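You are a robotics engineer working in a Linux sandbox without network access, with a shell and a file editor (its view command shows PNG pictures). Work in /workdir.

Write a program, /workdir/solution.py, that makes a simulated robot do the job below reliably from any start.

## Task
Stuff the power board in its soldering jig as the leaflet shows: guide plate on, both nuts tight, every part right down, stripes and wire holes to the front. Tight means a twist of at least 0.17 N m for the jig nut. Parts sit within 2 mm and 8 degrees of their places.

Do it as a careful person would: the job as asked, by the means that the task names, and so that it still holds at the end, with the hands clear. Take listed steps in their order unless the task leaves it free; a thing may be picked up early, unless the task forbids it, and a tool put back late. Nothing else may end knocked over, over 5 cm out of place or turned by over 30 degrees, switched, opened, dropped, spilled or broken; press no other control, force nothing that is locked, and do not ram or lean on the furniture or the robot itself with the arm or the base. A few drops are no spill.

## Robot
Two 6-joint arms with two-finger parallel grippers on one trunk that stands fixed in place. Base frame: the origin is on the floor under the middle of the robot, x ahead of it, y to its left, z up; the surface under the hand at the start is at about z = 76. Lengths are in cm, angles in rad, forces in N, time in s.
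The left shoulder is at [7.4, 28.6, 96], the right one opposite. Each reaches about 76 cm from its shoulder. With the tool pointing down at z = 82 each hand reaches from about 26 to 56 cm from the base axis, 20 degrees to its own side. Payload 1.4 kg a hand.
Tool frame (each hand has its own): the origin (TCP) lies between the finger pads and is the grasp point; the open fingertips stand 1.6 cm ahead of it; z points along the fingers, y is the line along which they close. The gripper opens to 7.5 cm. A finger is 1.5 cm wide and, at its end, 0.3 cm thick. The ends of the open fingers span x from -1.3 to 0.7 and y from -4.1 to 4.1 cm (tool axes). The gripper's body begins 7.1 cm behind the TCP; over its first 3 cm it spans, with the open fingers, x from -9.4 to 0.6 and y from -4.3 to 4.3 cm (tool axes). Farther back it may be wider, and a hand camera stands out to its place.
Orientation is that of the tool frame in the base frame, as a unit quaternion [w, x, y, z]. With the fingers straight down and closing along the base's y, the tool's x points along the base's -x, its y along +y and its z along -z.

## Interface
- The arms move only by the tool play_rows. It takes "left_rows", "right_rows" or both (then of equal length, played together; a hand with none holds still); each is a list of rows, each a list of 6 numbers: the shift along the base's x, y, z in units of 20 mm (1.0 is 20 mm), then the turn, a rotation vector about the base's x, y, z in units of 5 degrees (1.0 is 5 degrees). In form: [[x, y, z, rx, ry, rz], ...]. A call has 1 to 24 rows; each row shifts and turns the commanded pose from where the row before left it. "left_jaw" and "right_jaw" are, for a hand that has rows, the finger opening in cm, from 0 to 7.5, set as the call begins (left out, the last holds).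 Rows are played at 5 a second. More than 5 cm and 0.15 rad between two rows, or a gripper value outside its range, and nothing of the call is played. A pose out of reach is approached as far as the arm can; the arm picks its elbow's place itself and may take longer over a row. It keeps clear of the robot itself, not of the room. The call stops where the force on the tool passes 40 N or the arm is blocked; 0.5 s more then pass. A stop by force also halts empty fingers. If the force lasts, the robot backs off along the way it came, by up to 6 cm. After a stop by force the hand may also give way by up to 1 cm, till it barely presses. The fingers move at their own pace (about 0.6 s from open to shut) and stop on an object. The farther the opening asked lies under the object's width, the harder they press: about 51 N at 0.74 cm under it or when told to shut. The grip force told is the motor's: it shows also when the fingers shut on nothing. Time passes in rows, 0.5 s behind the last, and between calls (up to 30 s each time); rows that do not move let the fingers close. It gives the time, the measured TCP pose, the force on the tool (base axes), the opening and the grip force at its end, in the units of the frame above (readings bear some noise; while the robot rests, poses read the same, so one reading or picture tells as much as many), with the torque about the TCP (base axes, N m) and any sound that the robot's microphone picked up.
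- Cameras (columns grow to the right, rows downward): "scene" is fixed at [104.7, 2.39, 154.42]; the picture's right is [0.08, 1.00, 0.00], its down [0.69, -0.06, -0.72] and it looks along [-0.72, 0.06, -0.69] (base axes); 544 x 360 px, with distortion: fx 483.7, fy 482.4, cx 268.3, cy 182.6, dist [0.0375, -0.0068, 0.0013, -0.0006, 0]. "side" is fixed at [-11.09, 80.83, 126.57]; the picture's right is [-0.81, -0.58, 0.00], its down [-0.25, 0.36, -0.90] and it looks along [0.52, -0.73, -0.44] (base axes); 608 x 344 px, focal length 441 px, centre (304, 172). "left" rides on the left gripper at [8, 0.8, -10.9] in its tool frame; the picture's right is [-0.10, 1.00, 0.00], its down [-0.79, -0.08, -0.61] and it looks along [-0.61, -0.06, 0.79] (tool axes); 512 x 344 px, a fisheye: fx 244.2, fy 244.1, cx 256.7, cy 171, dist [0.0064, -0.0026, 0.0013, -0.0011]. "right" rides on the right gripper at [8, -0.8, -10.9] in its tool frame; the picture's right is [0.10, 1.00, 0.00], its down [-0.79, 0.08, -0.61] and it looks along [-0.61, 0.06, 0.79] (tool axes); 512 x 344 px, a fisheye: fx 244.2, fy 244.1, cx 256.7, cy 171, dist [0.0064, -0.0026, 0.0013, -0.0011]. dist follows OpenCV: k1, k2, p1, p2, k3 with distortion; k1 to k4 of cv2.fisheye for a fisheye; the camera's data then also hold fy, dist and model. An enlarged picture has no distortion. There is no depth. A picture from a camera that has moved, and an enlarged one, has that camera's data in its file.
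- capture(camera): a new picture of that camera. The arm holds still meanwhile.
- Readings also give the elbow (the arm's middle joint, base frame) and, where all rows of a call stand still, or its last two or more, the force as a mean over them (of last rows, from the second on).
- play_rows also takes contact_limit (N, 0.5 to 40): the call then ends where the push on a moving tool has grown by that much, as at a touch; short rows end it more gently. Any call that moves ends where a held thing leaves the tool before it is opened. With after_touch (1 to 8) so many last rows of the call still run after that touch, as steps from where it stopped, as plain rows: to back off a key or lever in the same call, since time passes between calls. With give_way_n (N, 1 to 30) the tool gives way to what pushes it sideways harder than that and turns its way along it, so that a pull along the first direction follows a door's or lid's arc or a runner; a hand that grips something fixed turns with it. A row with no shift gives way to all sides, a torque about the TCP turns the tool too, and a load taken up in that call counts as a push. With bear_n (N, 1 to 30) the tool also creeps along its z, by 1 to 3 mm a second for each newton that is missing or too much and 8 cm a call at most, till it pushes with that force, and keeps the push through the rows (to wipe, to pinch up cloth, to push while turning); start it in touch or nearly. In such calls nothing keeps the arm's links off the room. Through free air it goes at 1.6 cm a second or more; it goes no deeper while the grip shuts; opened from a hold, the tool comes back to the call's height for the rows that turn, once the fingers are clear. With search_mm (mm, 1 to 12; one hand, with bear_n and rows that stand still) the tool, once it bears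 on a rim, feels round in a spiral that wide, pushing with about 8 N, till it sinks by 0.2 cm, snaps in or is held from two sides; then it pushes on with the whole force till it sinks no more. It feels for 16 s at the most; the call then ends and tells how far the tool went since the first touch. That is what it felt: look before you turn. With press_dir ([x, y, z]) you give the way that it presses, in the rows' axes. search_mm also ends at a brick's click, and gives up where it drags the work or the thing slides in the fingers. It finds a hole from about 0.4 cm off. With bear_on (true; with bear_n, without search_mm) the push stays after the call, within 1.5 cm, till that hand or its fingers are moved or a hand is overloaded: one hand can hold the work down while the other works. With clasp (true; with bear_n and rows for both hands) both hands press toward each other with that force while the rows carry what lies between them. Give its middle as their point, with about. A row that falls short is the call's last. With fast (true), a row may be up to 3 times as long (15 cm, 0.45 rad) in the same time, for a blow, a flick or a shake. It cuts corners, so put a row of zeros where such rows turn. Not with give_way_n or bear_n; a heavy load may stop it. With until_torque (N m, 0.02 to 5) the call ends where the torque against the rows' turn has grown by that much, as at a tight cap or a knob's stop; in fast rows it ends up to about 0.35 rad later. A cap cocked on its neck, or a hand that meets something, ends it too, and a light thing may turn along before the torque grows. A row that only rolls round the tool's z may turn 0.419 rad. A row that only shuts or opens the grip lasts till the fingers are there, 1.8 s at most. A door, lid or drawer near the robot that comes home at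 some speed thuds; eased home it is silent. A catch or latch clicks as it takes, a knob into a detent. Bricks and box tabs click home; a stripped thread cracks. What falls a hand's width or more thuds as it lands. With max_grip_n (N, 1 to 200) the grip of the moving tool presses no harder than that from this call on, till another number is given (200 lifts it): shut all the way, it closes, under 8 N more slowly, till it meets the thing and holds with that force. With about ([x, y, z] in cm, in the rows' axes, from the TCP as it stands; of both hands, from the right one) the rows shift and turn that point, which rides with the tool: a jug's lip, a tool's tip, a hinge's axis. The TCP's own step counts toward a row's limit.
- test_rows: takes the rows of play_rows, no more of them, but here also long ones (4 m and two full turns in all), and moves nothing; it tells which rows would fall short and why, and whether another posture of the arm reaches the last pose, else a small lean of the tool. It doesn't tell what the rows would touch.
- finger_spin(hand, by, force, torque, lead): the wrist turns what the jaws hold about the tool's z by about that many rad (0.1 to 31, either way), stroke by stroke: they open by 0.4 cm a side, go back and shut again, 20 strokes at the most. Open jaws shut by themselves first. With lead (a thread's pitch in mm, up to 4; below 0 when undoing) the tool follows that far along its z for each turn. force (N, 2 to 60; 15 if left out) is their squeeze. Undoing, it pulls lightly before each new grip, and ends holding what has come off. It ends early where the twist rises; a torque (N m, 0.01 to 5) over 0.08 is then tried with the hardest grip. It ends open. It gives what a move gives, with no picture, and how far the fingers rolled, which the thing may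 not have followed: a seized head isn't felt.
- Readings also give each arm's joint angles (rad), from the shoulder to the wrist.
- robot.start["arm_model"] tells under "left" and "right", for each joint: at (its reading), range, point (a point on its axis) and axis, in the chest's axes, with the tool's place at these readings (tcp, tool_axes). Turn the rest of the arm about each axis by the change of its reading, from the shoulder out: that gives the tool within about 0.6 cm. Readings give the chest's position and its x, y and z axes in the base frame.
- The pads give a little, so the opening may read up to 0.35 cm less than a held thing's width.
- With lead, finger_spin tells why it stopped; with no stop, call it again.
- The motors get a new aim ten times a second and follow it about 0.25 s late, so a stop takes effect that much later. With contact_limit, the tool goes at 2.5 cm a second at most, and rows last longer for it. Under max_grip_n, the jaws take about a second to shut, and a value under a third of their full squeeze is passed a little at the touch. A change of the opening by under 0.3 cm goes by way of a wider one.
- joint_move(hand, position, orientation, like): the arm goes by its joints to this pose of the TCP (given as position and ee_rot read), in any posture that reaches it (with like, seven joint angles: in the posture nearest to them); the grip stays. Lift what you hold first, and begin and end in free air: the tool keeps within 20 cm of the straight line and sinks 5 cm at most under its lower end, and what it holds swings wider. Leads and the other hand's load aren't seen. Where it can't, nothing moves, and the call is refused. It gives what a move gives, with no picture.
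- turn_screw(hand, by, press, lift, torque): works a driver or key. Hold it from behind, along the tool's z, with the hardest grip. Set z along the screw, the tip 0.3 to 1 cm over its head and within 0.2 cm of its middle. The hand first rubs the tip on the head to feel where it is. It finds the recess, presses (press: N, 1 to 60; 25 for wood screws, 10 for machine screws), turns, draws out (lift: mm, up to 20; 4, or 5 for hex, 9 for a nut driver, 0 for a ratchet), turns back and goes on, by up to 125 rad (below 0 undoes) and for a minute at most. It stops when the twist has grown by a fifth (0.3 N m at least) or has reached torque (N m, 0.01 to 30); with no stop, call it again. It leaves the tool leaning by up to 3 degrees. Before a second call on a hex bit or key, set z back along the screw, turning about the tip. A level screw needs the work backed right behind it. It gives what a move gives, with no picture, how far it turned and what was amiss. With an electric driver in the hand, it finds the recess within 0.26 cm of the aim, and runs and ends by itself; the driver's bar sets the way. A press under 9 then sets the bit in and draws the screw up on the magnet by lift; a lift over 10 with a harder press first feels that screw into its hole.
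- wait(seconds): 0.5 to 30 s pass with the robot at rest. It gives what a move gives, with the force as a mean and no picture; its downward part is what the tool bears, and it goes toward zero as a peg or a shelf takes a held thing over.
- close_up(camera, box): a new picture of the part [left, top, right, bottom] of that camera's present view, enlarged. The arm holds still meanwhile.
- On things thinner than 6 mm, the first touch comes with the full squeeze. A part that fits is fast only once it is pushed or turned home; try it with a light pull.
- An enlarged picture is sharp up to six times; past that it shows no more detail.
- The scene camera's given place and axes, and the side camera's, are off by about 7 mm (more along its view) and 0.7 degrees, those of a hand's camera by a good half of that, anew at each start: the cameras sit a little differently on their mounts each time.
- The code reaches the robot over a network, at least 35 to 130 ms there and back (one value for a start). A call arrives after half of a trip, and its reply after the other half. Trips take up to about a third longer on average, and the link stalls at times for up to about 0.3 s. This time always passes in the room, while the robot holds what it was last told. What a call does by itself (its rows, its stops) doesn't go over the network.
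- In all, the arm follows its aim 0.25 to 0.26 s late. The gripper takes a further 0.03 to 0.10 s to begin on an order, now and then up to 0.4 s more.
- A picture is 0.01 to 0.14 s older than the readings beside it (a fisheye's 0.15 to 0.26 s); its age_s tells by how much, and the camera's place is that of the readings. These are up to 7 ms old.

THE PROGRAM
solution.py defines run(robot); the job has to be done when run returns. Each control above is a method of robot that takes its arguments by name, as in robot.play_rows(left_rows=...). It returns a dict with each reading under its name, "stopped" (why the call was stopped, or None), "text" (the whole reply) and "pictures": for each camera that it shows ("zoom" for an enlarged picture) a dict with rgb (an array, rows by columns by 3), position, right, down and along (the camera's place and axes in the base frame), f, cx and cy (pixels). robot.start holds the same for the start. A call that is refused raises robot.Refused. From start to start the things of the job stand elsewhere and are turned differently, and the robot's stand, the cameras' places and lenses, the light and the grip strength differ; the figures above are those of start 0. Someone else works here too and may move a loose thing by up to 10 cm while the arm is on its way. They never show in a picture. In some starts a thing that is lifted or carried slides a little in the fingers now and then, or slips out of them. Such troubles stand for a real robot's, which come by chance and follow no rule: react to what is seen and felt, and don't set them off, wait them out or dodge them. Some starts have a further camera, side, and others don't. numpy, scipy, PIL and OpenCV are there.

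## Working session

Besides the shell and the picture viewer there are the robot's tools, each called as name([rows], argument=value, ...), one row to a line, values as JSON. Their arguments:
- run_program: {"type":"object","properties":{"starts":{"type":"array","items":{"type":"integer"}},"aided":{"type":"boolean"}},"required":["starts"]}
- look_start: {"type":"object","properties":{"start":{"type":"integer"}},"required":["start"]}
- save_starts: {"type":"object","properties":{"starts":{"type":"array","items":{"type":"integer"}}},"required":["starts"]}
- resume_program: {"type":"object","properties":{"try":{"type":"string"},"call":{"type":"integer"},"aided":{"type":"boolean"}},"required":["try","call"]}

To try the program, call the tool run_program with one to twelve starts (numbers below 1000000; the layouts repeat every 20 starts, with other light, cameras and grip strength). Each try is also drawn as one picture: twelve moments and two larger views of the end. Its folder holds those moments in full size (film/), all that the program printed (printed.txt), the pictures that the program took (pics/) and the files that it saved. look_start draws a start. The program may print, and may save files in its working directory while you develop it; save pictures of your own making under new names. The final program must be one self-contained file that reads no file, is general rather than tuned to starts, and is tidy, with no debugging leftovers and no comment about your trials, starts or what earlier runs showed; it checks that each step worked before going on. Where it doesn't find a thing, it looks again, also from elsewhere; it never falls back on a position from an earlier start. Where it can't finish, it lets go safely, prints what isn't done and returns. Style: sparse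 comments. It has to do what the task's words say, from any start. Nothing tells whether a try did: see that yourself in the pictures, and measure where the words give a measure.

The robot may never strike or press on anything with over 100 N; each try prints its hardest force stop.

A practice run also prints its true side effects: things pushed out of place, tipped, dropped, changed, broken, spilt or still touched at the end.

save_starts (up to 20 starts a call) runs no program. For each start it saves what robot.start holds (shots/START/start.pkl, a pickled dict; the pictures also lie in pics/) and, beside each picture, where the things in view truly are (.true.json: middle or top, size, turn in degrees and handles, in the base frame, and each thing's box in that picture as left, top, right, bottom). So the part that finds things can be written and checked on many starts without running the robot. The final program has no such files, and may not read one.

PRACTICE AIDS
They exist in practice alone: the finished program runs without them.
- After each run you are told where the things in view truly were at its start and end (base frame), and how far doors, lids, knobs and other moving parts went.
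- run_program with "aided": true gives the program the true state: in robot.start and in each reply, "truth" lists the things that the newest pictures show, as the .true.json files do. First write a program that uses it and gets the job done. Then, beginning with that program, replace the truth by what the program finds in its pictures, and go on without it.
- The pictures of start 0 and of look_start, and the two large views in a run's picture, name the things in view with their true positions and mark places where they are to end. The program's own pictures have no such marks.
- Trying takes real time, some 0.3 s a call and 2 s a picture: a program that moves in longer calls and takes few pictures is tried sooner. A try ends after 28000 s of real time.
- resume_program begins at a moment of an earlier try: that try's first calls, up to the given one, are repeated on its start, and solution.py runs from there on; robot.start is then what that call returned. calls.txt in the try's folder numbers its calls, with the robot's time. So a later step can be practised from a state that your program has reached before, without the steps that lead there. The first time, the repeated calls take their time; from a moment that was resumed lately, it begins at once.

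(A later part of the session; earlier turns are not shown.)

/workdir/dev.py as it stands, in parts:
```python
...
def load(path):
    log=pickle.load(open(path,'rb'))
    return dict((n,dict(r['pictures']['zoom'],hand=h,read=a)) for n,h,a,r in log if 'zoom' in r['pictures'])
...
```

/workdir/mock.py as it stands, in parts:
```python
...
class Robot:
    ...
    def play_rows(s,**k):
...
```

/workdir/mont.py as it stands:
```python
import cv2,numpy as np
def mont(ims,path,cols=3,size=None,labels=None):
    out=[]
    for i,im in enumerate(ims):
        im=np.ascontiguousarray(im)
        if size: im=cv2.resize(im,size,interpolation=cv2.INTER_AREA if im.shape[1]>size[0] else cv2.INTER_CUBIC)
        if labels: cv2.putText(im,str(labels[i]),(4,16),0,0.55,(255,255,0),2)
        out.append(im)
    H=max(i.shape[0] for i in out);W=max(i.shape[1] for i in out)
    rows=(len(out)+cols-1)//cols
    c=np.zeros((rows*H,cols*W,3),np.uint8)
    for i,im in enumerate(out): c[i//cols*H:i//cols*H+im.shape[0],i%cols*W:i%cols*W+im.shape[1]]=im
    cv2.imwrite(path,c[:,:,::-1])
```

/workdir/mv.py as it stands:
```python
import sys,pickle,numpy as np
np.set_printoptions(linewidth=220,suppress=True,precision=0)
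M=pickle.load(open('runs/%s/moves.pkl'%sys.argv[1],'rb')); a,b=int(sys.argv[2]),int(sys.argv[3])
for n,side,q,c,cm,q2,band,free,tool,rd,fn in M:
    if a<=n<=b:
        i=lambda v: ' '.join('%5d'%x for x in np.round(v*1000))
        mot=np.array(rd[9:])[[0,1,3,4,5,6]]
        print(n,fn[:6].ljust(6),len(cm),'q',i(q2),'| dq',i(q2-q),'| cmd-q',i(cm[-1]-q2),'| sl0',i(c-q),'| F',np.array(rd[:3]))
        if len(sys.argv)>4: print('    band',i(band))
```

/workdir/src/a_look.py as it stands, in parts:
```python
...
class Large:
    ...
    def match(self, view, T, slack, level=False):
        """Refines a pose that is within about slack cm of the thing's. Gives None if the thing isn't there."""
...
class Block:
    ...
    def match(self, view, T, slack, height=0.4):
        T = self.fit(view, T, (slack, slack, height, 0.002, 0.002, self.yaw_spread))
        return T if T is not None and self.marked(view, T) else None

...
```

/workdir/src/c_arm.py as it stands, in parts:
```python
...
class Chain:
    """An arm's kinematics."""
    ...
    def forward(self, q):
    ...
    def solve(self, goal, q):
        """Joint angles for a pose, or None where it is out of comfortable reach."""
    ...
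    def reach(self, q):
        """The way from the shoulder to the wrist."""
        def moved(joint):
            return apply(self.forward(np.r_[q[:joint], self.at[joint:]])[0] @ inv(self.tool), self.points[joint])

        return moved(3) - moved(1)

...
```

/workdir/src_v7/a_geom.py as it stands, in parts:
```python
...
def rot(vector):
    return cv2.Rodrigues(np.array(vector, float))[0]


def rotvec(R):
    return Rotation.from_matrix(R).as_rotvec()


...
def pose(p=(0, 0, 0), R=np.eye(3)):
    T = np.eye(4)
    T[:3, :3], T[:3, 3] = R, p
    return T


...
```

View /workdir/v/b.png

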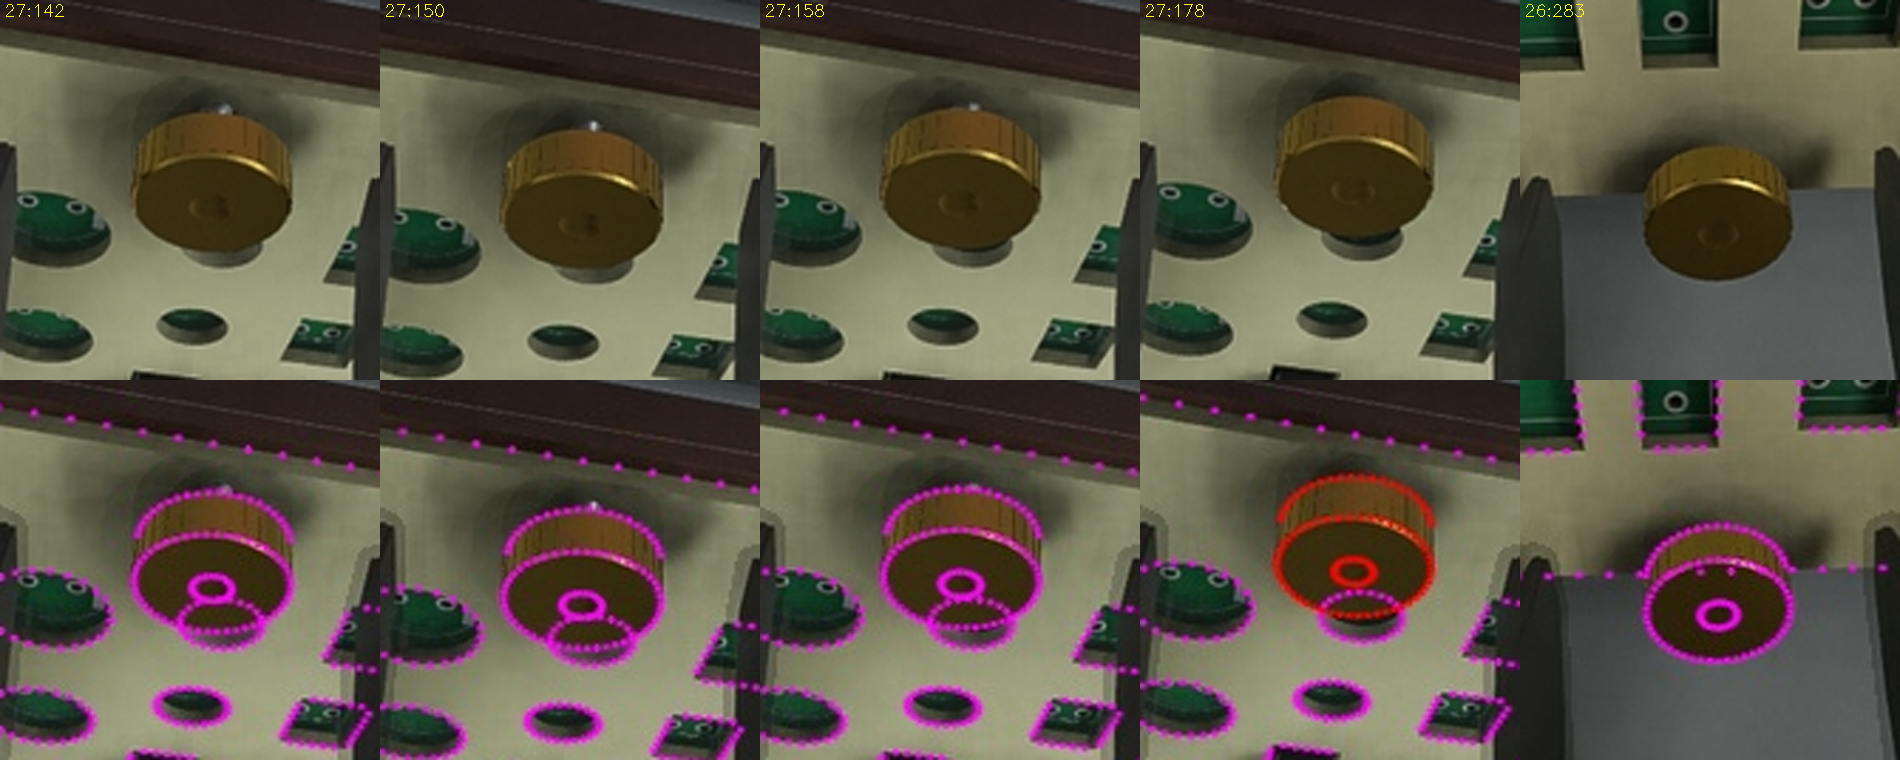

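View /workdir/v/a.png

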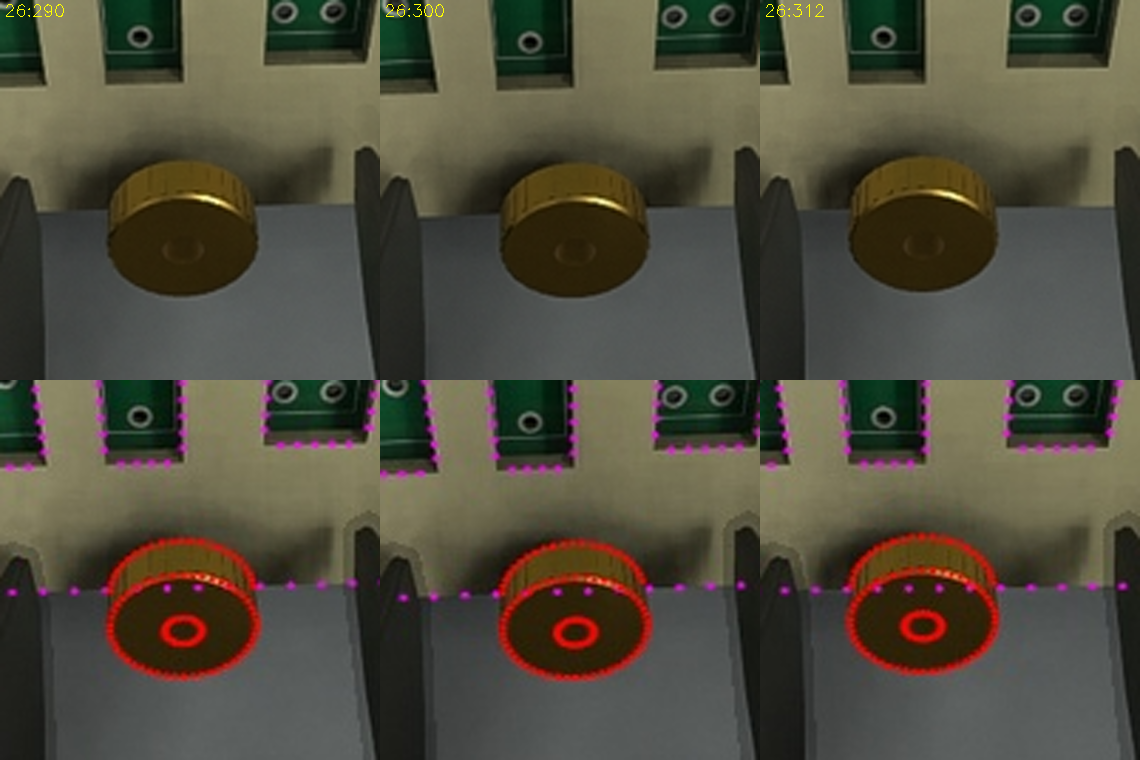

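```bash
cd /workdir; cat > k10.py <<'EOF'
import pickle,sys,numpy as np
exec(open('dev.py').read())
np.set_printoptions(precision=2,suppress=True,linewidth=200)
run=sys.argv[1]; lay=int(run[-2:])%20
S=pickle.load(open('shots/%d/start.pkl'%lay,'rb'))
chest=pose(S["chest position"], rot(rotvec(np.array(S["chest axes"]).T)))
ch={a:Chain(S['arm_model'][a],chest) for a in('left','right')}
M=pickle.load(open('runs/%s/moves.pkl'%run,'rb'))
E={a:[] for a in ch}
for n,side,q,c,cm,q2,band,free,tool,rd,fn in M:
    mot=np.array(rd[9:])[[0,1,3,4,5,6]]; e=np.array(rd[6:9])-ch[side].forward(mot)[0][:3,3]; E[side].append(e)
    if int(sys.argv[2])<=n<=int(sys.argv[3]): print(n,side,fn,e,np.array(rd[6:9]),'cmd',ch[side].forward(cm[-1])[0][:3,3]-ch[side].forward(mot)[0][:3,3],np.array(rd[:3]))
for a in E: print(a,np.mean(E[a],0),np.std(E[a],0),np.abs(E[a]).max(0))
print(S['arm_model']['right'])
EOF
python k10.py 028_start27 132 158; python mv.py 028_start27 132 147 | cut -c1-210
```

```text
132 right settle [ 0.04 -0.02 -0.04] [48.49 -1.86 84.02] cmd [-0.59 -0.65 -1.69] [-0.7  0.1  0.9]
133 right settle [ 0.07 -0.01  0.04] [48.38 -1.83 84.  ] cmd [-0.48 -0.45 -1.73] [ 0.1 -0.5  2.1]
135 right dip [ 0.05  0.05 -0.02] [48.4  -1.89 82.65] cmd [-0.63 -0.31 -1.81] [-4.2 -2.2  1.7]
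136 right follow [ 0.02  0.03 -0.03] [48.21 -1.75 82.52] cmd [-2.08 -0.7  -2.85] [6.  4.6 6. ]
137 right follow [ 0.03  0.02 -0.03] [47.56 -1.04 82.49] cmd [-0.81 -0.41 -1.89] [-11.1 -10.6   0.6]
138 right follow [ 0.05 -0.03 -0.  ] [47.68 -0.98 82.77] cmd [0.72 0.61 2.66] [ 4.2  1.2 -7.4]
139 right follow [-0.02  0.04 -0.03] [47.61 -0.96 82.69] cmd [-0.33  0.57  1.11] [12.7  7.1 -1.5]
140 right grip [0.05 0.03 0.03] [47.7  -0.65 83.33] cmd [-0.12 -0.04  0.02] [-5.6 -4.4 -2.7]
141 right follow [0.04 0.04 0.04] [48.77 -1.65 82.8 ] cmd [-0.72 -0.48 -2.06] [-3.5 -1.1  2.1]
143 right settle [ 0.08 -0.02  0.04] [48.09 -2.19 82.6 ] cmd [-0.34 -0.77 -1.34] [-2.3 -0.9  0.7]
144 right settle [0.01 0.01 0.02] [48.3  -2.1  82.64] cmd [ 0.32 -0.2  -0.72] [-2.9 -1.4  0.7]
145 right settle [-0.    0.03  0.04] [48.49 -1.84 82.71] cmd [ 0.03  0.28 -0.4 ] [-2.2 -1.  -0.3]
146 right grip [0.   0.03 0.05] [48.44 -1.71 82.73] cmd [ 0.   -0.03 -0.28] [-4.4 -2.4 -0.1]
147 right follow [ 0.06 -0.01 -0.  ] [47.66 -1.07 82.58] cmd [-0.26 -0.19 -1.13] [-11.2  -9.9   0.1]
148 right grip [ 0.02 -0.    0.01] [48.   -0.82 83.69] cmd [-0.46 -0.37 -1.65] [-11.5  -8.8  -1.8]
149 right follow [0.08 0.02 0.03] [48.66 -1.76 82.5 ] cmd [-0.6  -0.48 -1.84] [0.9 0.8 2.6]
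151 right settle [-0.01 -0.01 -0.05] [48.64 -1.83 82.86] cmd [-0.03 -0.49 -0.57] [-8.4 -4.7 -1.5]
152 right settle [0.03 0.01 0.03] [48.09 -2.14 82.42] cmd [-0.25 -0.51 -0.72] [3.  1.3 0.9]
153 right settle [ 0.06 -0.05  0.  ] [48.88 -1.48 83.42] cmd [-0.25 -0.08 -0.53] [-6.7 -3.3 -1.5]
154 right grip [-0.    0.01 -0.04] [48.49 -1.59 83.48] cmd [ 0.23  0.06 -0.45] [-7.8 -4.  -0.6]
155 right follow [-0.    0.03  0.01] [47.67 -1.21 83.66] cmd [-0.26 -0.17 -1.43] [-11.   -9.2  -1. ]
156 right grip [ 0.01  0.03 -0.06] [47.88 -1.04 84.41] cmd [-0.3  -0.3  -1.58] [-10.6  -8.3  -1.1]
157 right follow [-0.    0.02  0.01] [48.58 -1.69 82.84] cmd [-0.59 -0.57 -2.22] [0.  0.2 3.4]
left [ 0.02  0.01 -0.01] [0.03 0.03 0.03] [0.09 0.09 0.13]
right [ 0.02  0.01 -0.  ] [0.03 0.03 0.03] [0.11 0.11 0.11]
{'at': [-0.70337, 0.07906, 0.0, 1.72351, 1.33448, 1.56853, -0.68871], 'range': [[-2.58309, 3.01942], [-1.53589, 2.05949], [0.0, 0.0], [0.03491, 3.05433], [-1.53589, 1.53589], [0.03491, 3.10669], [-2.05949, 2.05949]], 'point': [[6.0, -30.0, -4.09], [7.53, -31.29, 0.0], [7.53, -31.29, 0.0], [9.12, -32.64, 26.32], [28.35, -48.95, 26.53], [31.39, -51.53, 19.15], [28.39, -48.98, 15.6]], 'axis': [[0.0, 0.0, 1.0], [0.6468, 0.7626, 0.0], [0.0, 0.0, 0.0], [0.6468, 0.7626, 0.0], [0.6468, 0.7626, 0.0], [-0.7626, 0.6468, -0.0046], [0.005, -0.0012, -1.0]], 'slides': [False, False, False, False, False, False, False], 'tcp': [24.06, -48.93, 2.48], 'tool_axes': [[-0.9999, 0.0147, -0.005], [0.0147, 0.9999, -0.0012], [0.005, -0.0012, -1.0]]}
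132 settle 2 q   571   951   972  1006  1320  -916 | dq     0     0     2     1     9     0 | cmd-q     1    36    -1    24    14    -9 | sl0     1   -30     2    20     4   -18 | F [-1.  0.  1.]
133 settle 2 q   571   951   972  1006  1320  -898 | dq     0     0     0     0     0    18 | cmd-q     0    39    -1    12     7    13 | sl0     1    36    -1    24    14    -9 | F [ 0. -0.  2.]
135 dip    7 q   571   977   974   998  1320  -898 | dq     0    26     2    -8     0     0 | cmd-q     0    42    -2     8     0     0 | sl0     0    39    -1    12     7    14 | F [-4. -2.  2.]
136 follow 13 q   571   979   974   998  1315  -913 | dq     0     2     1     0    -5   -15 | cmd-q     6    42    41    15   -20     7 | sl0     0    42    -2     8     0     0 | F [6. 5. 6.]
137 follow 13 q   604  1042   857  1114  1782   996 | dq    33    63  -117   116   467  1908 | cmd-q    10     1    75   -45    17    16 | sl0     6    42    41    15   -20     7 | F [-11. -11.   1.]
138 follow 5 q   606  1043   845  1123  1788  1012 | dq     2     1   -12     9     6    16 | cmd-q     9  -106   103   -97    17     0 | sl0    10     1    75   -45    17    16 | F [ 4.  1. -7.]
139 follow 4 q   606  1043   845  1123  1789  1009 | dq     0     0     0     0     1    -2 | cmd-q    10   -81   116   -90   -19   -29 | sl0     9  -106   103   -97    17     0 | F [13.  7. -2.]
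140 grip   2 q   611  1043   826  1135  1789  1004 | dq     5     0   -19    12     0    -5 | cmd-q     0   -41    77   -57   -10   -10 | sl0    10   -81   116   -90   -19   -29 | F [-6. -4. -3.]
141 follow 10 q   560   992   950  1031  1258 -1098 | dq   -51   -51   124  -104  -531 -2103 | cmd-q    -6    32    18    -2   -11   -22 | sl0     0   -41    77   -57   -10   -10 | F [-4. -1.  2.]
143 settle 2 q   560   992   956  1055  1259 -1100 | dq     0     0     5    24     1    -2 | cmd-q    -4    16    20     2    20    -8 | sl0    -9    32    19   -15   -15   -19 | F [-2. -1.  1.]
144 settle 2 q   560   992   956  1052  1268 -1100 | dq     0     0     0    -3     9     0 | cmd-q    -2     8    10   -23    15   -18 | sl0    -4    16    20     9    20    -8 | F [-3. -1.  1.]
145 settle 2 q   560   992   956  1041  1265 -1100 | dq     0     0     0   -11    -3     0 | cmd-q    -1     4     5   -19   -17    -9 | sl0    -2     8    10   -20    15   -18 | F [-2. -1. -0.]
146 grip   2 q   560   992   956  1040  1260 -1100 | dq     0     0     0    -1    -5     0 | cmd-q    -1     2     2    -8    -3    -5 | sl0    -1     4     5   -18   -17    -9 | F [-4. -2. -0.]
147 follow 10 q   617  1028   882  1090  1821   982 | dq    57    36   -73    50   561  2082 | cmd-q     2   -12    70   -53     3    35 | sl0    -1     2     2    -8    -3    -5 | F [-11. -10.   0.]
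```

```bash
cd /workdir; cat > k11.py <<'EOF'
import pickle,sys,re,numpy as np
exec(open('dev.py').read())
np.set_printoptions(precision=0,suppress=True,linewidth=200)
def load(run):
    lay=int(run[-2:])%20
    S=pickle.load(open('shots/%d/start.pkl'%lay,'rb'))
    chest=pose(S["chest position"], rot(rotvec(np.array(S["chest axes"]).T)))
    ch={a:Chain(S['arm_model'][a],chest) for a in('left','right')}
    M=pickle.load(open('runs/%s/moves.pkl'%run,'rb'))
    stops={}
    for l in open('runs/%s/log.txt'%run):
        m=re.match(r'\[(\d+) \d+s\] CALL play_rows(.*)',l)
        if m and 'stopped' in l: stops[int(m[1])]=l
    return ch,M,stops
if __name__=='__main__':
    ch,M,stops=load(sys.argv[1]); side=sys.argv[2]; C=ch[side]; T=None
    for n,s,q,c,cm,q2,band,free,tool,rd,fn in M:
        if s!=side: continue
        mot=np.array(rd[9:])[[0,1,3,4,5,6]]
        if T is None: T=C.forward(q)[0]
        A,B=C.forward(c)[0],C.forward(cm[-1])[0]
        T=pose(T[:3,3]+B[:3,3]-A[:3,3],B[:3,:3]@A[:3,:3].T@T[:3,:3])
        if n in stops: T=C.forward(mot)[0]
        qc=C.solve(T,cm[-1])
        i=lambda v: ' '.join('%5d'%x for x in np.round(v*1000))
        if int(sys.argv[3])<=n<=int(sys.argv[4]): print(n,fn[:6].ljust(6),'F' if free else ' ','q',i(q2),'| dq',i(q2-q),'| true-q',i(qc-q2),'| true-mine',i(qc-cm[-1]),stops.get(n,'')[20:130])
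EOF
python k11.py 028_start27 right 0 160
```

```text
2 follow F q   322   441  1450  1268  1571   318 | dq  1027   375  -190  -158     4  1007 | true-q     6    22   -19     4    16    16 | true-mine     0     0     0     0     0     0 
4 follow F q  -533    47  1892  1207  1567  -525 | dq  -855  -394   443   -61    -4  -843 | true-q     0   -24   -15    10   -15   -13 | true-mine    -3     0    -5     3    -3    -1 
104 follow F q   760   961   704  1414  1643   757 | dq  1293   914 -1188   207    76  1281 | true-q     5    28   -25    14    20    17 | true-mine     0    -6     2     2     5     4 
106 follow F q   957  1007   714  1066  1941   850 | dq   197    46     9  -348   298    93 | true-q     3    34   -30    -3    22    13 | true-mine    -2   -10    11   -14     5    -1 
108 follow F q   647   955   830  1142  1562   102 | dq  -310   -52   117    76  -379  -748 | true-q     1    26   -14    11   -15   -15 | true-mine    -7     2     2   -11     3    -2 
110 follow F q   863  1031   686  1351  1721  1160 | dq   216    76  -144   209   159  1058 | true-q     6    28   -17    11    21    24 | true-mine    -6     0     6    -6     3     0 
112 follow F q  -522    60  1906  1192  1539  -546 | dq -1385  -971  1220  -159  -182 -1705 | true-q    -2    21   -27     3     7   -16 | true-mine    -2     6   -15     6    -9     5 
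116 follow F q   892   775  1384   785  1760   838 | dq  1414   715  -523  -407   221  1383 | true-q     8    21    15   -22    17    18 | true-mine    -3    -8     4    -4   -12     0 
118 follow F q   892   782  1410   747  1770   842 | dq     0     7    26   -38    10     5 | true-q     9    22    25   -28    22    15 | true-mine    -2   -10     4    -6     1     2 
120 follow F q   894   810  1434   694  1775   842 | dq     2    28    24   -53     5     0 | true-q     7    22    21   -26    18   -19 | true-mine    -2    -9     7   -10     4    -1 
121 grip     q   894   810  1434   685  1775   842 | dq     0     0     0    -9     0     0 | true-q     3     7    12    -8    11   -10 | true-mine    -2    -8     4    -9     3    -1 
122 follow F q   894   719  1310   898  1775   840 | dq     0   -91  -124   213     0    -2 | true-q     1   -36   -16     7    10   -10 | true-mine    -2    -6     1    -8     3    -1 
124 follow F q   563   958   898  1098  1289  -920 | dq  -331   239  -412   200  -486 -1760 | true-q    -5    36   -42    23   -16   -15 | true-mine    -6    15   -37    23   -14    -2 
126 follow F q   564   958   964  1008  1306  -925 | dq     1     0    67   -90    17    -5 | true-q     8   -37    15   -19    14   -11 | true-mine    -6     2   -21     5    -3    -2 
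127 settle F q   571   958   970  1009  1306  -925 | dq     7     0     5     1     0     0 | true-q     7    37    -2    25     6    -3 | true-mine    -6     2   -10     1    -2     4 
128 settle F q   571   961   970  1018  1311  -908 | dq     0     3     0     9     5    16 | true-q     3    17    -9     4    15    20 | true-mine    -2     2   -15     1    -1     4 
129 settle F q   571   961   970  1005  1311  -908 | dq     0     0     0   -13     0     0 | true-q     0   -40   -15   -15     6   -17 | true-mine    -2    -4   -19    -4    -2     4 
130 settle F q   571   951   970  1005  1311  -916 | dq     0   -10     0     0     0    -7 | true-q    -1   -33   -18    19     2   -16 | true-mine    -2    -4   -19    -2    -2     4 
132 settle F q   571   951   972  1006  1320  -916 | dq     0     0     2     1     9     0 | true-q    -2    30   -17    22    12    -7 | true-mine    -2    -6   -16    -3    -2     2 
133 settle F q   571   951   972  1006  1320  -898 | dq     0     0     0     0     0    18 | true-q    -2    33   -16     9     6    16 | true-mine    -2    -6   -15    -3    -2     3 
135 dip      q   571   977   974   998  1320  -898 | dq     0    26     2    -8     0     0 | true-q    -2    35   -15     4    -2     2 | true-mine    -2    -7   -13    -4    -2     2 
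136 follow   q   571   979   974   998  1315  -913 | dq     0     2     1     0    -5   -15 | true-q     3    33    29    11   -22     9 | true-mine    -2    -9   -11    -4    -2     2 
137 follow   q   604  1042   857  1114  1782   996 | dq    33    63  -117   116   467  1908 | true-q    16    42   -31    28    40    21 | true-mine     6    41  -105    73    23     5 
138 follow   q   606  1043   845  1123  1788  1012 | dq     2     1   -12     9     6    16 | true-q    15   -62    -7   -23    41     6 | true-mine     6    44  -110    74    24     5 
139 follow   q   606  1043   845  1123  1789  1009 | dq     0     0     0     0     1    -2 | true-q    16   -41    13   -21     5   -24 | true-mine     6    40  -103    70    24     5 
140 grip     q   611  1043   826  1135  1789  1004 | dq     5     0   -19    12     0    -5 | true-q     6     5   -36    18    14    -4 | true-mine     6    45  -114    76    24     5 
141 follow F q   560   992   950  1031  1258 -1098 | dq   -51   -51   124  -104  -531 -2103 | true-q    -9    26     2    -4   -19   -20 | true-mine    -4    -5   -16    -2    -7     2 
143 settle F q   560   992   956  1055  1259 -1100 | dq     0     0     5    24     1    -2 | true-q    -5    11     2    14    17    -9 | true-mine     0    -5   -18    12    -3    -2 
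144 settle F q   560   992   956  1052  1268 -1100 | dq     0     0     0    -3     9     0 | true-q    -3     4    -9   -18    11   -20 | true-mine     0    -4   -19     5    -4    -2 
145 settle F q   560   992   956  1041  1265 -1100 | dq     0     0     0   -11    -3     0 | true-q    -2     0   -14   -17   -21   -10 | true-mine     0    -4   -19     2    -4    -1 
146 grip     q   560   992   956  1040  1260 -1100 | dq     0     0     0    -1    -5     0 | true-q    -1    -2   -17    -7    -8    -6 | true-mine     0    -4   -19     1    -5    -1 
147 follow   q   617  1028   882  1090  1821   982 | dq    57    36   -73    50   561  2082 | true-q     9    31   -40    24    25    37 | true-mine     8    43  -110    76    22     2 
148 grip     q   618  1031   833  1126  1828  1002 | dq     1     3   -49    36     7    20 | true-q     8    37   -32    17    16     0 | true-mine     8    46  -116    79    22     2 
149 follow F q   562  1000   946  1040  1263 -1104 | dq   -56   -31   112   -86  -565 -2106 | true-q    -9    21     3    -6   -21   -18 | true-mine     0    -5   -17     0    -5    -1 
151 settle F q   562  1000   932  1053  1264 -1104 | dq     0     0   -13    13     1     0 | true-q    -5    10   -31    27    13   -10 | true-mine     0    -3   -20    10    -5    -2 
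152 settle F q   562  1000   946  1058  1269 -1104 | dq     0     0    14     5     5     1 | true-q    -2     2     0    13    11    17 | true-mine     0    -5   -14    10    -5    -2 
153 settle F q   562  1000   914  1060  1268 -1108 | dq     0     0   -33     2    -1    -4 | true-q    -1     1   -10     8   -23   -19 | true-mine     0    -3   -18     7    -5    -2 
154 grip     q   562  1000   908  1081  1260 -1110 | dq     0     0    -5    21    -8    -2 | true-q    -1    -1    -9   -14    -6    -9 | true-mine     0    -3   -18     7    -5    -3 
155 follow   q   613  1000   898  1090  1819   974 | dq    51     0   -11     9   559  2084 | true-q     8    32   -32    20    18    28 | true-mine     6    25   -72    51    15     0 
156 grip     q   613  1003   855  1123  1819   984 | dq     0     3   -42    33     0     9 | true-q     7    27   -13     3    17     5 | true-mine     6    27   -75    52    15     0 
157 follow F q   563   990   950  1038  1263 -1102 | dq   -50   -13    95   -85  -556 -2086 | true-q   -10    32     0     2   -21   -22 | true-mine     0    -5   -14     5    -5    -3 
159 settle F q   562   990   956  1038  1263 -1104 | dq    -1     0     5     0     0    -2 | true-q   -12    14     4     9   -13   -11 | true-mine    -1    -5   -19    16    -5    -4 
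160 grip     q   562   990   958  1038  1263 -1104 | dq     0     0     2     0     0     0 | true-q    -7     5   -10    13    -9    -8 | true-mine    -1    -4   -18    17    -5    -4 
```

```bash
cd /workdir; cat > k12.py <<'EOF'
import glob,pickle
exec(open('k11.py').read().split("if __name__")[0])
from multiprocessing import Pool
def one(run):
    ch,M,stops=load(run); out=[]
    for side in ch:
        C=ch[side]; T=None; seg=0
        for n,s,q,c,cm,q2,band,free,tool,rd,fn in M:
            if s!=side: continue
            mot=np.array(rd[9:])[[0,1,3,4,5,6]]
            if T is None: T=C.forward(q)[0]
            A,B=C.forward(c)[0],C.forward(cm[-1])[0]
            T=pose(T[:3,3]+B[:3,3]-A[:3,3],B[:3,:3]@A[:3,:3].T@T[:3,:3])
            if n in stops: T=C.forward(mot)[0]; seg+=1
            qc=C.solve(T,cm[-1])
            if qc is None: continue
            F,J=C.forward(qc); G=inv(J)@np.block([[np.eye(3),np.zeros((3,3))],[np.zeros((3,3)),F[:3,:3]]])
            last=cm[-1]-(cm[-3] if len(cm)>2 else q)
            out.append(dict(run=run,side=side,seg=seg,n=n,fn=fn,free=free and n not in stops,q=q2,dq=q2-q,true=qc-q2,mine=cm[-1]-q2,G=G,reach=norm(C.reach(q2)[:2]),rows=len(cm),last=last,band=band,cm=cm,c=c,q0=q,stop=stops.get(n),mot=mot,F=np.array(rd[:3])))
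    return out
if __name__=='__main__':
    runs=[r[5:] for r in sorted(glob.glob('runs/02[68]_start*'))]
    D=sum(Pool(4).map(one,runs),[]); pickle.dump(D,open('slack.pkl','wb')); print(len(D))
EOF
nproc; time python k12.py; cat > k13.py <<'EOF'
import pickle,numpy as np,itertools,collections
np.set_printoptions(precision=0,suppress=True,linewidth=200)
D=pickle.load(open('slack.pkl','rb')); groups=collections.defaultdict(list)
for d in D: groups[d['run'],d['side'],d['seg']].append(d)
for key,g in groups.items():
    A,b,jj=[],[],[]
    for d in g:
        if not d['free']: continue
        for j in range(6):
            w=np.sign(d['mine'][j])
            if d['dq'][j]*w>0.006:
                r=np.zeros(12); r[:6]=-d['G'][j]; r[6+j]=w*((0.1+d['reach']/44.5) if j==1 else 1); A.append(r); b.append(d['true'][j]); jj.append(j)
    if len(b)<80: continue
    A,b,jj=map(np.array,(A,b,jj)); w=np.ones(len(b))
    for _ in range(6):
        x=np.linalg.lstsq(A*w[:,None],b*w,rcond=None)[0]; e=b-A@x; w=1/np.sqrt(1+(e/0.006)**2)
    q0=g[0]['G']@x[:6]
    print(key[0][-2:],key[1][0],key[2],'%4d'%g[0]['n'],len(b),'off mm',x[:3]*10,'mrad',x[3:6]*1000,'as joints',q0*1000,'band',x[6:]*1000,'mad',np.array([1.48*np.median(abs(e[jj==j])) for j in range(6)])*1000)
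EOF
python k13.py
```

```text
2
9465
20 l 0    1 560 off mm [-0. -0. -2.] mrad [-3.  5.  1.] as joints [ 3.  2.  8. -7.  5.  2.] band [ 8. 30. 18. 17. 15. 18.] mad [4. 5. 8. 7. 5. 4.]
20 r 0    2 509 off mm [-2.  1. -1.] mrad [-1.  3. -1.] as joints [ 3. -2.  8. -3. -2.  2.] band [ 8. 29. 18. 16. 16. 17.] mad [ 3.  8. 12. 11.  3.  4.]
21 l 0    1 597 off mm [ 1.  2. -1.] mrad [3. 5. 0.] as joints [ -4.  13. -10.   3.  -0.  -4.] band [ 8. 28. 17. 18. 17. 13.] mad [7. 4. 8. 6. 6. 5.]
21 r 0    2 604 off mm [-1.  1. -1.] mrad [ 3.  7. -3.] as joints [ 2.  6. -5.  7.  0. -1.] band [ 6. 28. 18. 19. 17. 17.] mad [ 3.  4. 10.  9.  4.  3.]
22 l 0    1 509 off mm [ 0.  1. -1.] mrad [-2. -4. -3.] as joints [-3. -1.  6. -9. -1. -1.] band [ 8. 31. 16. 17. 15. 18.] mad [3. 6. 9. 6. 6. 3.]
22 r 0    2 184 off mm [-1. -0. -1.] mrad [ 0.  4. -1.] as joints [ 0.  1.  4. -2. -1. -1.] band [ 6. 26. 15. 18. 15. 15.] mad [1. 4. 7. 7. 3. 2.]
22 r 1  253 381 off mm [-2.  1. -1.] mrad [-13.   1. -30.] as joints [  4. -13.  29. -25.  -8. -29.] band [ 6. 28. 19. 21. 16. 15.] mad [3. 4. 6. 5. 3. 3.]
23 l 0    1 503 off mm [ 1. -3. -1.] mrad [-3. -4. -0.] as joints [10. -6. 10. -8.  1. 10.] band [ 8. 31. 20. 20. 14. 14.] mad [ 4.  7. 12.  8.  6.  4.]
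23 r 0    2 148 off mm [-1.  0. -5.] mrad [ 2.  8. -1.] as joints [ 1.  5. 12. -9. -0. -0.] band [ 8. 26. 16. 15. 10. 16.] mad [2. 6. 6. 9. 3. 3.]
23 r 1  230 323 off mm [-3.  0. -2.] mrad [ -3.   9. -24.] as joints [  4.   4.  -0.   5.  -4. -20.] band [ 8. 29. 19. 21. 15. 17.] mad [5. 4. 7. 6. 3. 4.]
24 l 0    1 601 off mm [ 2. -1. -3.] mrad [-1. -0. -2.] as joints [  5.   6.   4. -11.   0.   7.] band [ 7. 30. 17. 18. 16. 16.] mad [ 3.  6. 10.  7.  5.  4.]
24 r 0    2 160 off mm [-1.  0. -2.] mrad [ 1.  3. -0.] as joints [ 1.  3.  7. -6. -0.  1.] band [ 5. 28. 16. 15. 18. 19.] mad [ 2.  7. 10. 13.  3.  2.]
24 r 2  244 369 off mm [-2. -0. -2.] mrad [ -9.   7. -20.] as joints [  1.   3.   3.   2.  -9. -19.] band [ 7. 28. 18. 21. 17. 19.] mad [4. 5. 6. 6. 3. 4.]
25 l 0    1 460 off mm [ 1. -1. -3.] mrad [-1. -4. -8.] as joints [  3.   2.  10. -16.  -1.  11.] band [ 8. 28. 19. 20. 16. 18.] mad [5. 5. 7. 9. 5. 5.]
25 r 0    2 170 off mm [-1.  0. -0.] mrad [ 0.  4. -1.] as joints [ 2.  0.  2.  2. -1.  1.] band [ 6. 27. 14. 17. 15. 17.] mad [2. 6. 5. 9. 2. 2.]
25 r 1  227 446 off mm [-1.  1. -1.] mrad [ -9.   6. -21.] as joints [  4.   7.  -8.  12.   0. -21.] band [ 7. 30. 19. 20. 14. 19.] mad [3. 5. 6. 5. 3. 3.]
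26 l 0    1 210 off mm [-1. -0. -3.] mrad [-4.  2.  0.] as joints [  2.  -2.  14. -13.   5.   2.] band [ 6. 30. 20. 16. 15. 13.] mad [ 5.  6. 13.  9.  4.  5.]
26 l 2  306 763 off mm [-2.  1. -2.] mrad [ -8.   8. -23.] as joints [-0.  3.  5. -1.  9. 23.] band [ 6. 27. 19. 18. 17. 14.] mad [4. 9. 9. 9. 4. 5.]
26 r 0    2 176 off mm [ 0.  1. -2.] mrad [-4.  3.  1.] as joints [ 1.  4.  2. -5. -5.  2.] band [ 8. 27. 14. 16. 18. 16.] mad [ 2.  3. 12.  7.  3.  3.]
26 r 1  252 829 off mm [-1.  3.  1.] mrad [ -7. -11.  -7.] as joints [  4.  -7.  11. -14.  -7.  -3.] band [ 9. 27. 19. 18. 15. 17.] mad [4. 5. 9. 8. 3. 4.]
27 l 0    1 1055 off mm [-1.  1. -2.] mrad [ 0.  3. -3.] as joints [-5.  3.  4. -4.  1. -3.] band [ 7. 29. 20. 17. 13. 17.] mad [4. 7. 9. 9. 3. 3.]
27 r 0    2 1413 off mm [-3.  0.  2.] mrad [ 6. 11. -6.] as joints [ 5. -1. -5. 18.  2. -1.] band [ 6. 29. 18. 19. 17. 17.] mad [ 3.  6. 12. 11.  5.  4.]
28 l 0    1 221 off mm [ 1. -0. -1.] mrad [-2. -9. -1.] as joints [  1.  -4.   5. -10.  -3.   3.] band [ 7. 28. 18. 20. 10. 18.] mad [4. 6. 7. 6. 8. 7.]
28 l 1  305 276 off mm [ 2. -2.  3.] mrad [-32.   3. -66.] as joints [  4. -15.  13. -31.   1.  76.] band [ 7. 32. 16. 23. 16. 18.] mad [4. 5. 7. 6. 3. 3.]
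28 r 0    2 181 off mm [-0.  0. -2.] mrad [-1.  3.  2.] as joints [ 0.  2.  3. -2. -2.  2.] band [ 8. 26. 16. 17. 17. 16.] mad [2. 3. 6. 8. 1. 3.]
28 r 1  231 324 off mm [-0.  1. -1.] mrad [-29.  -2. -43.] as joints [ -2.  24. -41.  44. -17. -55.] band [ 7. 29. 18. 21. 16. 19.] mad [3. 3. 6. 4. 3. 2.]
29 l 0    1 530 off mm [ 1.  1. -4.] mrad [-0. -7. -6.] as joints [ -4.   3.  11. -20.  -3.   2.] band [ 7. 31. 15. 19. 17. 16.] mad [ 6.  6. 14. 12.  4.  3.]
29 r 0    2 171 off mm [-0.  2. -4.] mrad [-0.  3. -3.] as joints [ 4.  6.  7. -9. -1.  1.] band [ 8. 27. 17. 12. 17. 19.] mad [ 2.  9. 10.  6.  2.  2.]
29 r 1  250 325 off mm [-2.  1. -1.] mrad [-12.  10. -25.] as joints [  4.   9. -15.  20.  -3. -26.] band [ 9. 27. 18. 18. 17. 19.] mad [2. 5. 6. 6. 4. 5.]
30 l 0    1 543 off mm [-1.  2.  0.] mrad [ 3.  2. -1.] as joints [-7.  2. -3.  4. -2. -6.] band [ 8. 29. 18. 20. 16. 14.] mad [4. 7. 6. 6. 4. 3.]
30 r 0    2 512 off mm [-1.  2. -1.] mrad [-0.  1. -2.] as joints [ 6.  0.  5. -4. -1.  4.] band [ 5. 29. 18. 20. 14. 18.] mad [3. 5. 9. 7. 3. 2.]
31 l 0    1 488 off mm [ 1. -1. -3.] mrad [-4. -3. -8.] as joints [  5.  -2.  12. -14.   2.  13.] band [ 8. 28. 17. 17. 15. 14.] mad [ 6.  7. 10.  8.  5.  4.]
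31 r 0    2 185 off mm [-2.  1. -1.] mrad [-3.  4. -2.] as joints [ 2. -2.  6. -1. -5.  0.] band [ 7. 27. 12. 15. 15. 15.] mad [ 2.  5. 11.  7.  2.  3.]
31 r 2  250 343 off mm [-1. -0. -2.] mrad [-20.  11. -42.] as joints [  3.  18. -28.  32.   1. -46.] band [ 8. 31. 19. 18. 16. 16.] mad [6. 7. 7. 5. 3. 3.]
32 l 0    1 617 off mm [-1.  3.  1.] mrad [ 1. -7. -1.] as joints [-12.  -3.  -2.  -1.  -5. -11.] band [10. 30. 18. 19. 18. 14.] mad [5. 9. 9. 7. 4. 4.]
32 r 0    2 189 off mm [-1.  1. -3.] mrad [-1.  0. -1.] as joints [  3.  -0.  11. -11.  -1.   2.] band [ 7. 31. 18. 16. 17. 19.] mad [ 2. 10.  6.  7.  3.  3.]
32 r 1  235 341 off mm [-1.  1. -2.] mrad [ -4.   5. -26.] as joints [  4.   7.  -5.   3.  -3. -22.] band [ 7. 28. 21. 19. 16. 19.] mad [3. 5. 7. 6. 3. 4.]
33 l 0    1 534 off mm [ 9. -6. 68.] mrad [  6. -32. -15.] as joints [  19.  -36. -236.  248.  -21.   35.] band [ 8. 34. 19. 19. 13. 11.] mad [11. 10. 19. 19.  8.  9.]
33 r 0    2 116 off mm [ 2.  2. 31.] mrad [-28.  -2.   5.] as joints [  -9.  -12. -107.  108.  -25.   -3.] band [  3.  15.  70. 112.  18.  15.] mad [ 4. 66. 16. 52.  6.  7.]
33 r 1  155 87 off mm [-34.  57.  10.] mrad [ -56.  -26. -212.] as joints [137.  -3. -29.   6.   3. -88.] band [-118.   12.   19.   14.   20.   17.] mad [1. 5. 4. 3. 1. 4.]
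33 r 4  256 377 off mm [-1.  4. -5.] mrad [-20.   4. -26.] as joints [  7.  29. -34.  23.  -4. -24.] band [ 6. 29. 20. 19. 18. 17.] mad [4. 4. 5. 8. 3. 3.]
real	0m20.060s
user	0m37.262s
sys	0m0.434s
```

```bash
cd /workdir; grep -E "CALL|TROUBLE|STEP" runs/028_start33/log.txt | cut -c1-260 | head -30; python k11.py 028_start33 left 20 80 | cut -c1-170
```

```text
[0 0s] STEP finding the jig ()
[22 34s] STEP board ()
[41 65s] STEP guide plate ()
[74 122s] STEP nut ((11.4, 1.8),)
[94 167s] CALL play_rows {} ['stopped in row 6 (right hand): the held thing left the tool; the commanded pose is now the measured one']
[94 167s] TROUBLE the nut slipped in the fingers
[155 268s] CALL play_rows {'fast': True} ['stopped in row 9 (right hand): the held thing left the tool; the commanded pose is now the measured one']
[243 408s] CALL play_rows {'until_torque': 0.25} ['stopped in row 7 (right hand): the torque grew by the amount asked; the commanded pose is now the measured one']
[246 420s] CALL play_rows {'until_torque': 0.25} ['stopped in row 12 (right hand): the held thing left the tool; the commanded pose is now the measured one']
[256 435s] CALL play_rows {'until_torque': 0.25} ['stopped in row 7 (right hand): the torque grew by the amount asked; the commanded pose is now the measured one']
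[261 446s] STEP nut ((-11.4, 0.0),)
[269 462s] CALL play_rows {} ['stopped in row 6 (left hand): the held thing left the tool; the commanded pose is now the measured one']
[269 462s] TROUBLE the nut slipped in the fingers
[355 631s] STEP two-way terminal ((-7.2, -5.1),)
[382 678s] STEP three-way terminal ((-2.4, -5.1),)
[408 721s] STEP three-way terminal ((2.4, -5.1),)
[431 754s] STEP three-way terminal ((7.2, -5.1),)
[452 785s] STEP relay ((-8.0, -2.2),)
[477 827s] STEP relay ((-4.4, -2.2),)
[527 900s] STEP relay ((4.4, -2.2),)
[553 937s] STEP relay ((8.0, -2.2),)
[579 971s] STEP small capacitor ((4.4, 1.0),)
[606 1007s] STEP small capacitor ((7.8, 1.0),)
[629 1039s] STEP film capacitor ((-8.0, 0.6),)
[656 1082s] STEP film capacitor ((-4.2, 0.6),)
[693 1133s] STEP ring choke ((-2.0, 4.8),)
[717 1169s] STEP transformer ((-7.2, 4.0),)
[746 1217s] STEP large capacitor ((3.0, 4.5),)
[781 1268s] STEP large capacitor ((7.4, 4.5),)
21 follow F q   463   564  1528  1069  1591   804 | dq   156  -202   328  -140   -10  1023 | true-q     8   -29    15   -14    -7    19 | true-mine     5    -4    -4    -
23 follow F q   329   459  1418  1283  1601   326 | dq  -134  -105  -111   214    10  -478 | true-q   -10   -18   -29    20    11   -13 | true-mine    -1    -2    -5    -
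25 follow F q  -103   579  1580  1000  1699  1502 | dq  -432   120   163  -283    98  1176 | true-q    -8    25    16   -15    15    20 | true-mine     2     2    -6     
27 follow F q  -103   614  1638   912  1702  1502 | dq     0    35    58   -88     3     0 | true-q    -8    22    17   -22    14   -13 | true-mine     1    -1    -3     
29 follow F q  -103   649  1672   834  1702  1502 | dq     0    35    33   -78     0     0 | true-q    -8    24    19   -21    13   -14 | true-mine     1    -3    -2    -
30 grip     q  -103   649  1674   829  1702  1500 | dq     0     0     3    -5     0    -2 | true-q    -4    11     5    -8     7    -2 | true-mine     1    -2    -2    -
31 follow F q  -103   559  1562  1034  1702  1500 | dq     0   -90  -112   205     0     0 | true-q    -3   -31   -27    17     7    -2 | true-mine     1    -1    -4    -
32 follow F q   425   871  1035  1116  1623   466 | dq   528   312  -527    82   -79 -1034 | true-q     6    28   -29    15   -15   -18 | true-mine    -5     2   -13     
34 follow F q   426   885  1132   979  1625   452 | dq     1    14    96  -137     2   -13 | true-q     4    25    13   -15    12   -14 | true-mine    -3    -4    -7    -
36 dip      q   426   907  1132   979  1625   452 | dq     0    22     0     0     0     0 | true-q    -3    32    -6    -1    -2     1 | true-mine    -3    -5    -6    -
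37 follow   q   426   970  1037  1056  1631   460 | dq     0    63   -94    77     6     8 | true-q     8    -5   -16   -29    -2    15 | true-mine    -3    -4    -8     
39 follow   q   428   970  1037  1056  1632   460 | dq     2     0     0     0     1     0 | true-q     4    -5   -16   -17    -3    15 | true-mine    -3    -4    -8     
40 grip     q   428   972  1037  1054  1632   460 | dq     0     2     0    -2     0     0 | true-q     1    -7   -12    -6    -2     8 | true-mine    -3    -4    -8     
41 follow F q   428   937   896  1226  1632   460 | dq     0   -35  -141   172     0     0 | true-q     0   -28   -36    20    -2     8 | true-mine    -3     0   -16     
42 follow F q   326   459  1406  1290  1590   322 | dq  -102  -478   509    64   -42  -139 | true-q    -9   -19    16    12   -12   -10 | true-mine    -3     2   -15     
44 follow F q   678   762   941  1423  1624   677 | dq   352   303  -464   133    34   355 | true-q     7    25   -24    14    16    18 | true-mine    -2     5   -13     
46 follow F q   106   677  1088  1404  1596   110 | dq  -572   -85   147   -19   -28  -566 | true-q    -4    19   -16     7   -16   -13 | true-mine    -1     1   -11     
48 follow F q  -412   717  1362  1089  1604  1188 | dq  -518    40   274  -315     8  1077 | true-q    -6    22    21   -21    15    22 | true-mine     9    -4    -3     
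50 follow F q  -412   747  1424   994  1604  1195 | dq     0    30    61   -95     0     7 | true-q    -8    26    15   -18   -13    15 | true-mine     4    -6     1    -
52 follow F q  -414   783  1452   928  1604  1182 | dq    -2    36    28   -66     0   -12 | true-q    -5    27    17   -19   -13    -9 | true-mine     4    -5    -1    -
53 grip     q  -414   783  1452   926  1604  1182 | dq     0     0     0    -2     0     0 | true-q    -1    12     7    -9    -5    -3 | true-mine     4    -3    -2    -
54 follow F q  -414   716  1336  1121  1604  1182 | dq     0   -67  -116   195     0     0 | true-q     0   -43   -26    17    -5    -2 | true-mine     4    -1    -5    -
55 follow F q   442   907   986  1276  1588   462 | dq   856   191  -349   155   -16  -721 | true-q     3    23   -31    18   -13   -11 | true-mine    -5    -5    -9     
57 follow F q   434   906  1052  1197  1592   462 | dq    -8    -1    65   -79     4     0 | true-q    -8   -52    18   -22    12   -10 | true-mine    -5    -8    -9     
58 settle F q   434   885  1060  1192  1592   462 | dq     0   -21     9    -5     0     0 | true-q    13   -39    -3    -7     6    -5 | true-mine    -1    -8    -6    -
59 settle F q   437   888  1060  1181  1592   462 | dq     3     3     0   -11     0     0 | true-q    15    26    -4    -7     2    -3 | true-mine    -1   -10    -9     
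60 settle F q   440   897  1060  1191  1592   462 | dq     3     9     0    10     0     0 | true-q    14    22    -7    18     1    -2 | true-mine     3   -10    -9     
62 settle F q   440   897  1060  1191  1591   462 | dq     0     0     0     0    -1     0 | true-q     9   -44   -11   -16   -15    17 | true-mine     4    -8   -12     
63 settle F q   440   890  1060  1186  1591   464 | dq     0    -7     0    -5     0     2 | true-q     7   -43   -11   -14    -7    17 | true-mine     4    -7   -12     
65 dip      q   440   925  1060  1185  1591   464 | dq     0    35     0    -1     0     0 | true-q     4    29    -6     3    -1     0 | true-mine     4   -13    -6     
66 follow   q   440   925  1086  1160  1592   464 | dq     0     0    26   -25     1     0 | true-q    -4   -37     0    27    12   -15 | true-mine     4   -11    -9     
67 follow   q   440   925  1112  1124  1592   464 | dq     0     0    26   -36     0     0 | true-q    -4   -16    11    14    14   -15 | true-mine     4   -13    -6     
68 follow   q   440   925  1114  1122  1592   464 | dq     0     0     2    -2     0     0 | true-q    -4   -16     9    16    14   -15 | true-mine     4   -13    -6     
69 follow   q   440   925  1118  1118  1592   464 | dq     0     0     4    -4     0     0 | true-q    -4   -16     5    20    14   -15 | true-mine     4   -13    -6     
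71 follow   q   440   925  1118  1118  1592   464 | dq     0     0     0     0     0     0 | true-q    -4   -16     5    18    12   -15 | true-mine     4   -13    -6     
72 grip     q   440   925  1118  1119  1592   464 | dq     0     0     0     1     0     0 | true-q     0   -14     0     8     6    -7 | true-mine     4   -13    -6     
73 follow F q   440   885   971  1301  1592   462 | dq     0   -40  -147   182     0    -2 | true-q     0   -35   -24    10     6    -6 | true-mine     4    -6   -18     
75 follow F q  -494    86  1840  1235  1606  -494 | dq  -934  -799   869   -66    14  -956 | true-q    -1   -20   -17     9    -2   -12 | true-mine     5    -8    -8     
```

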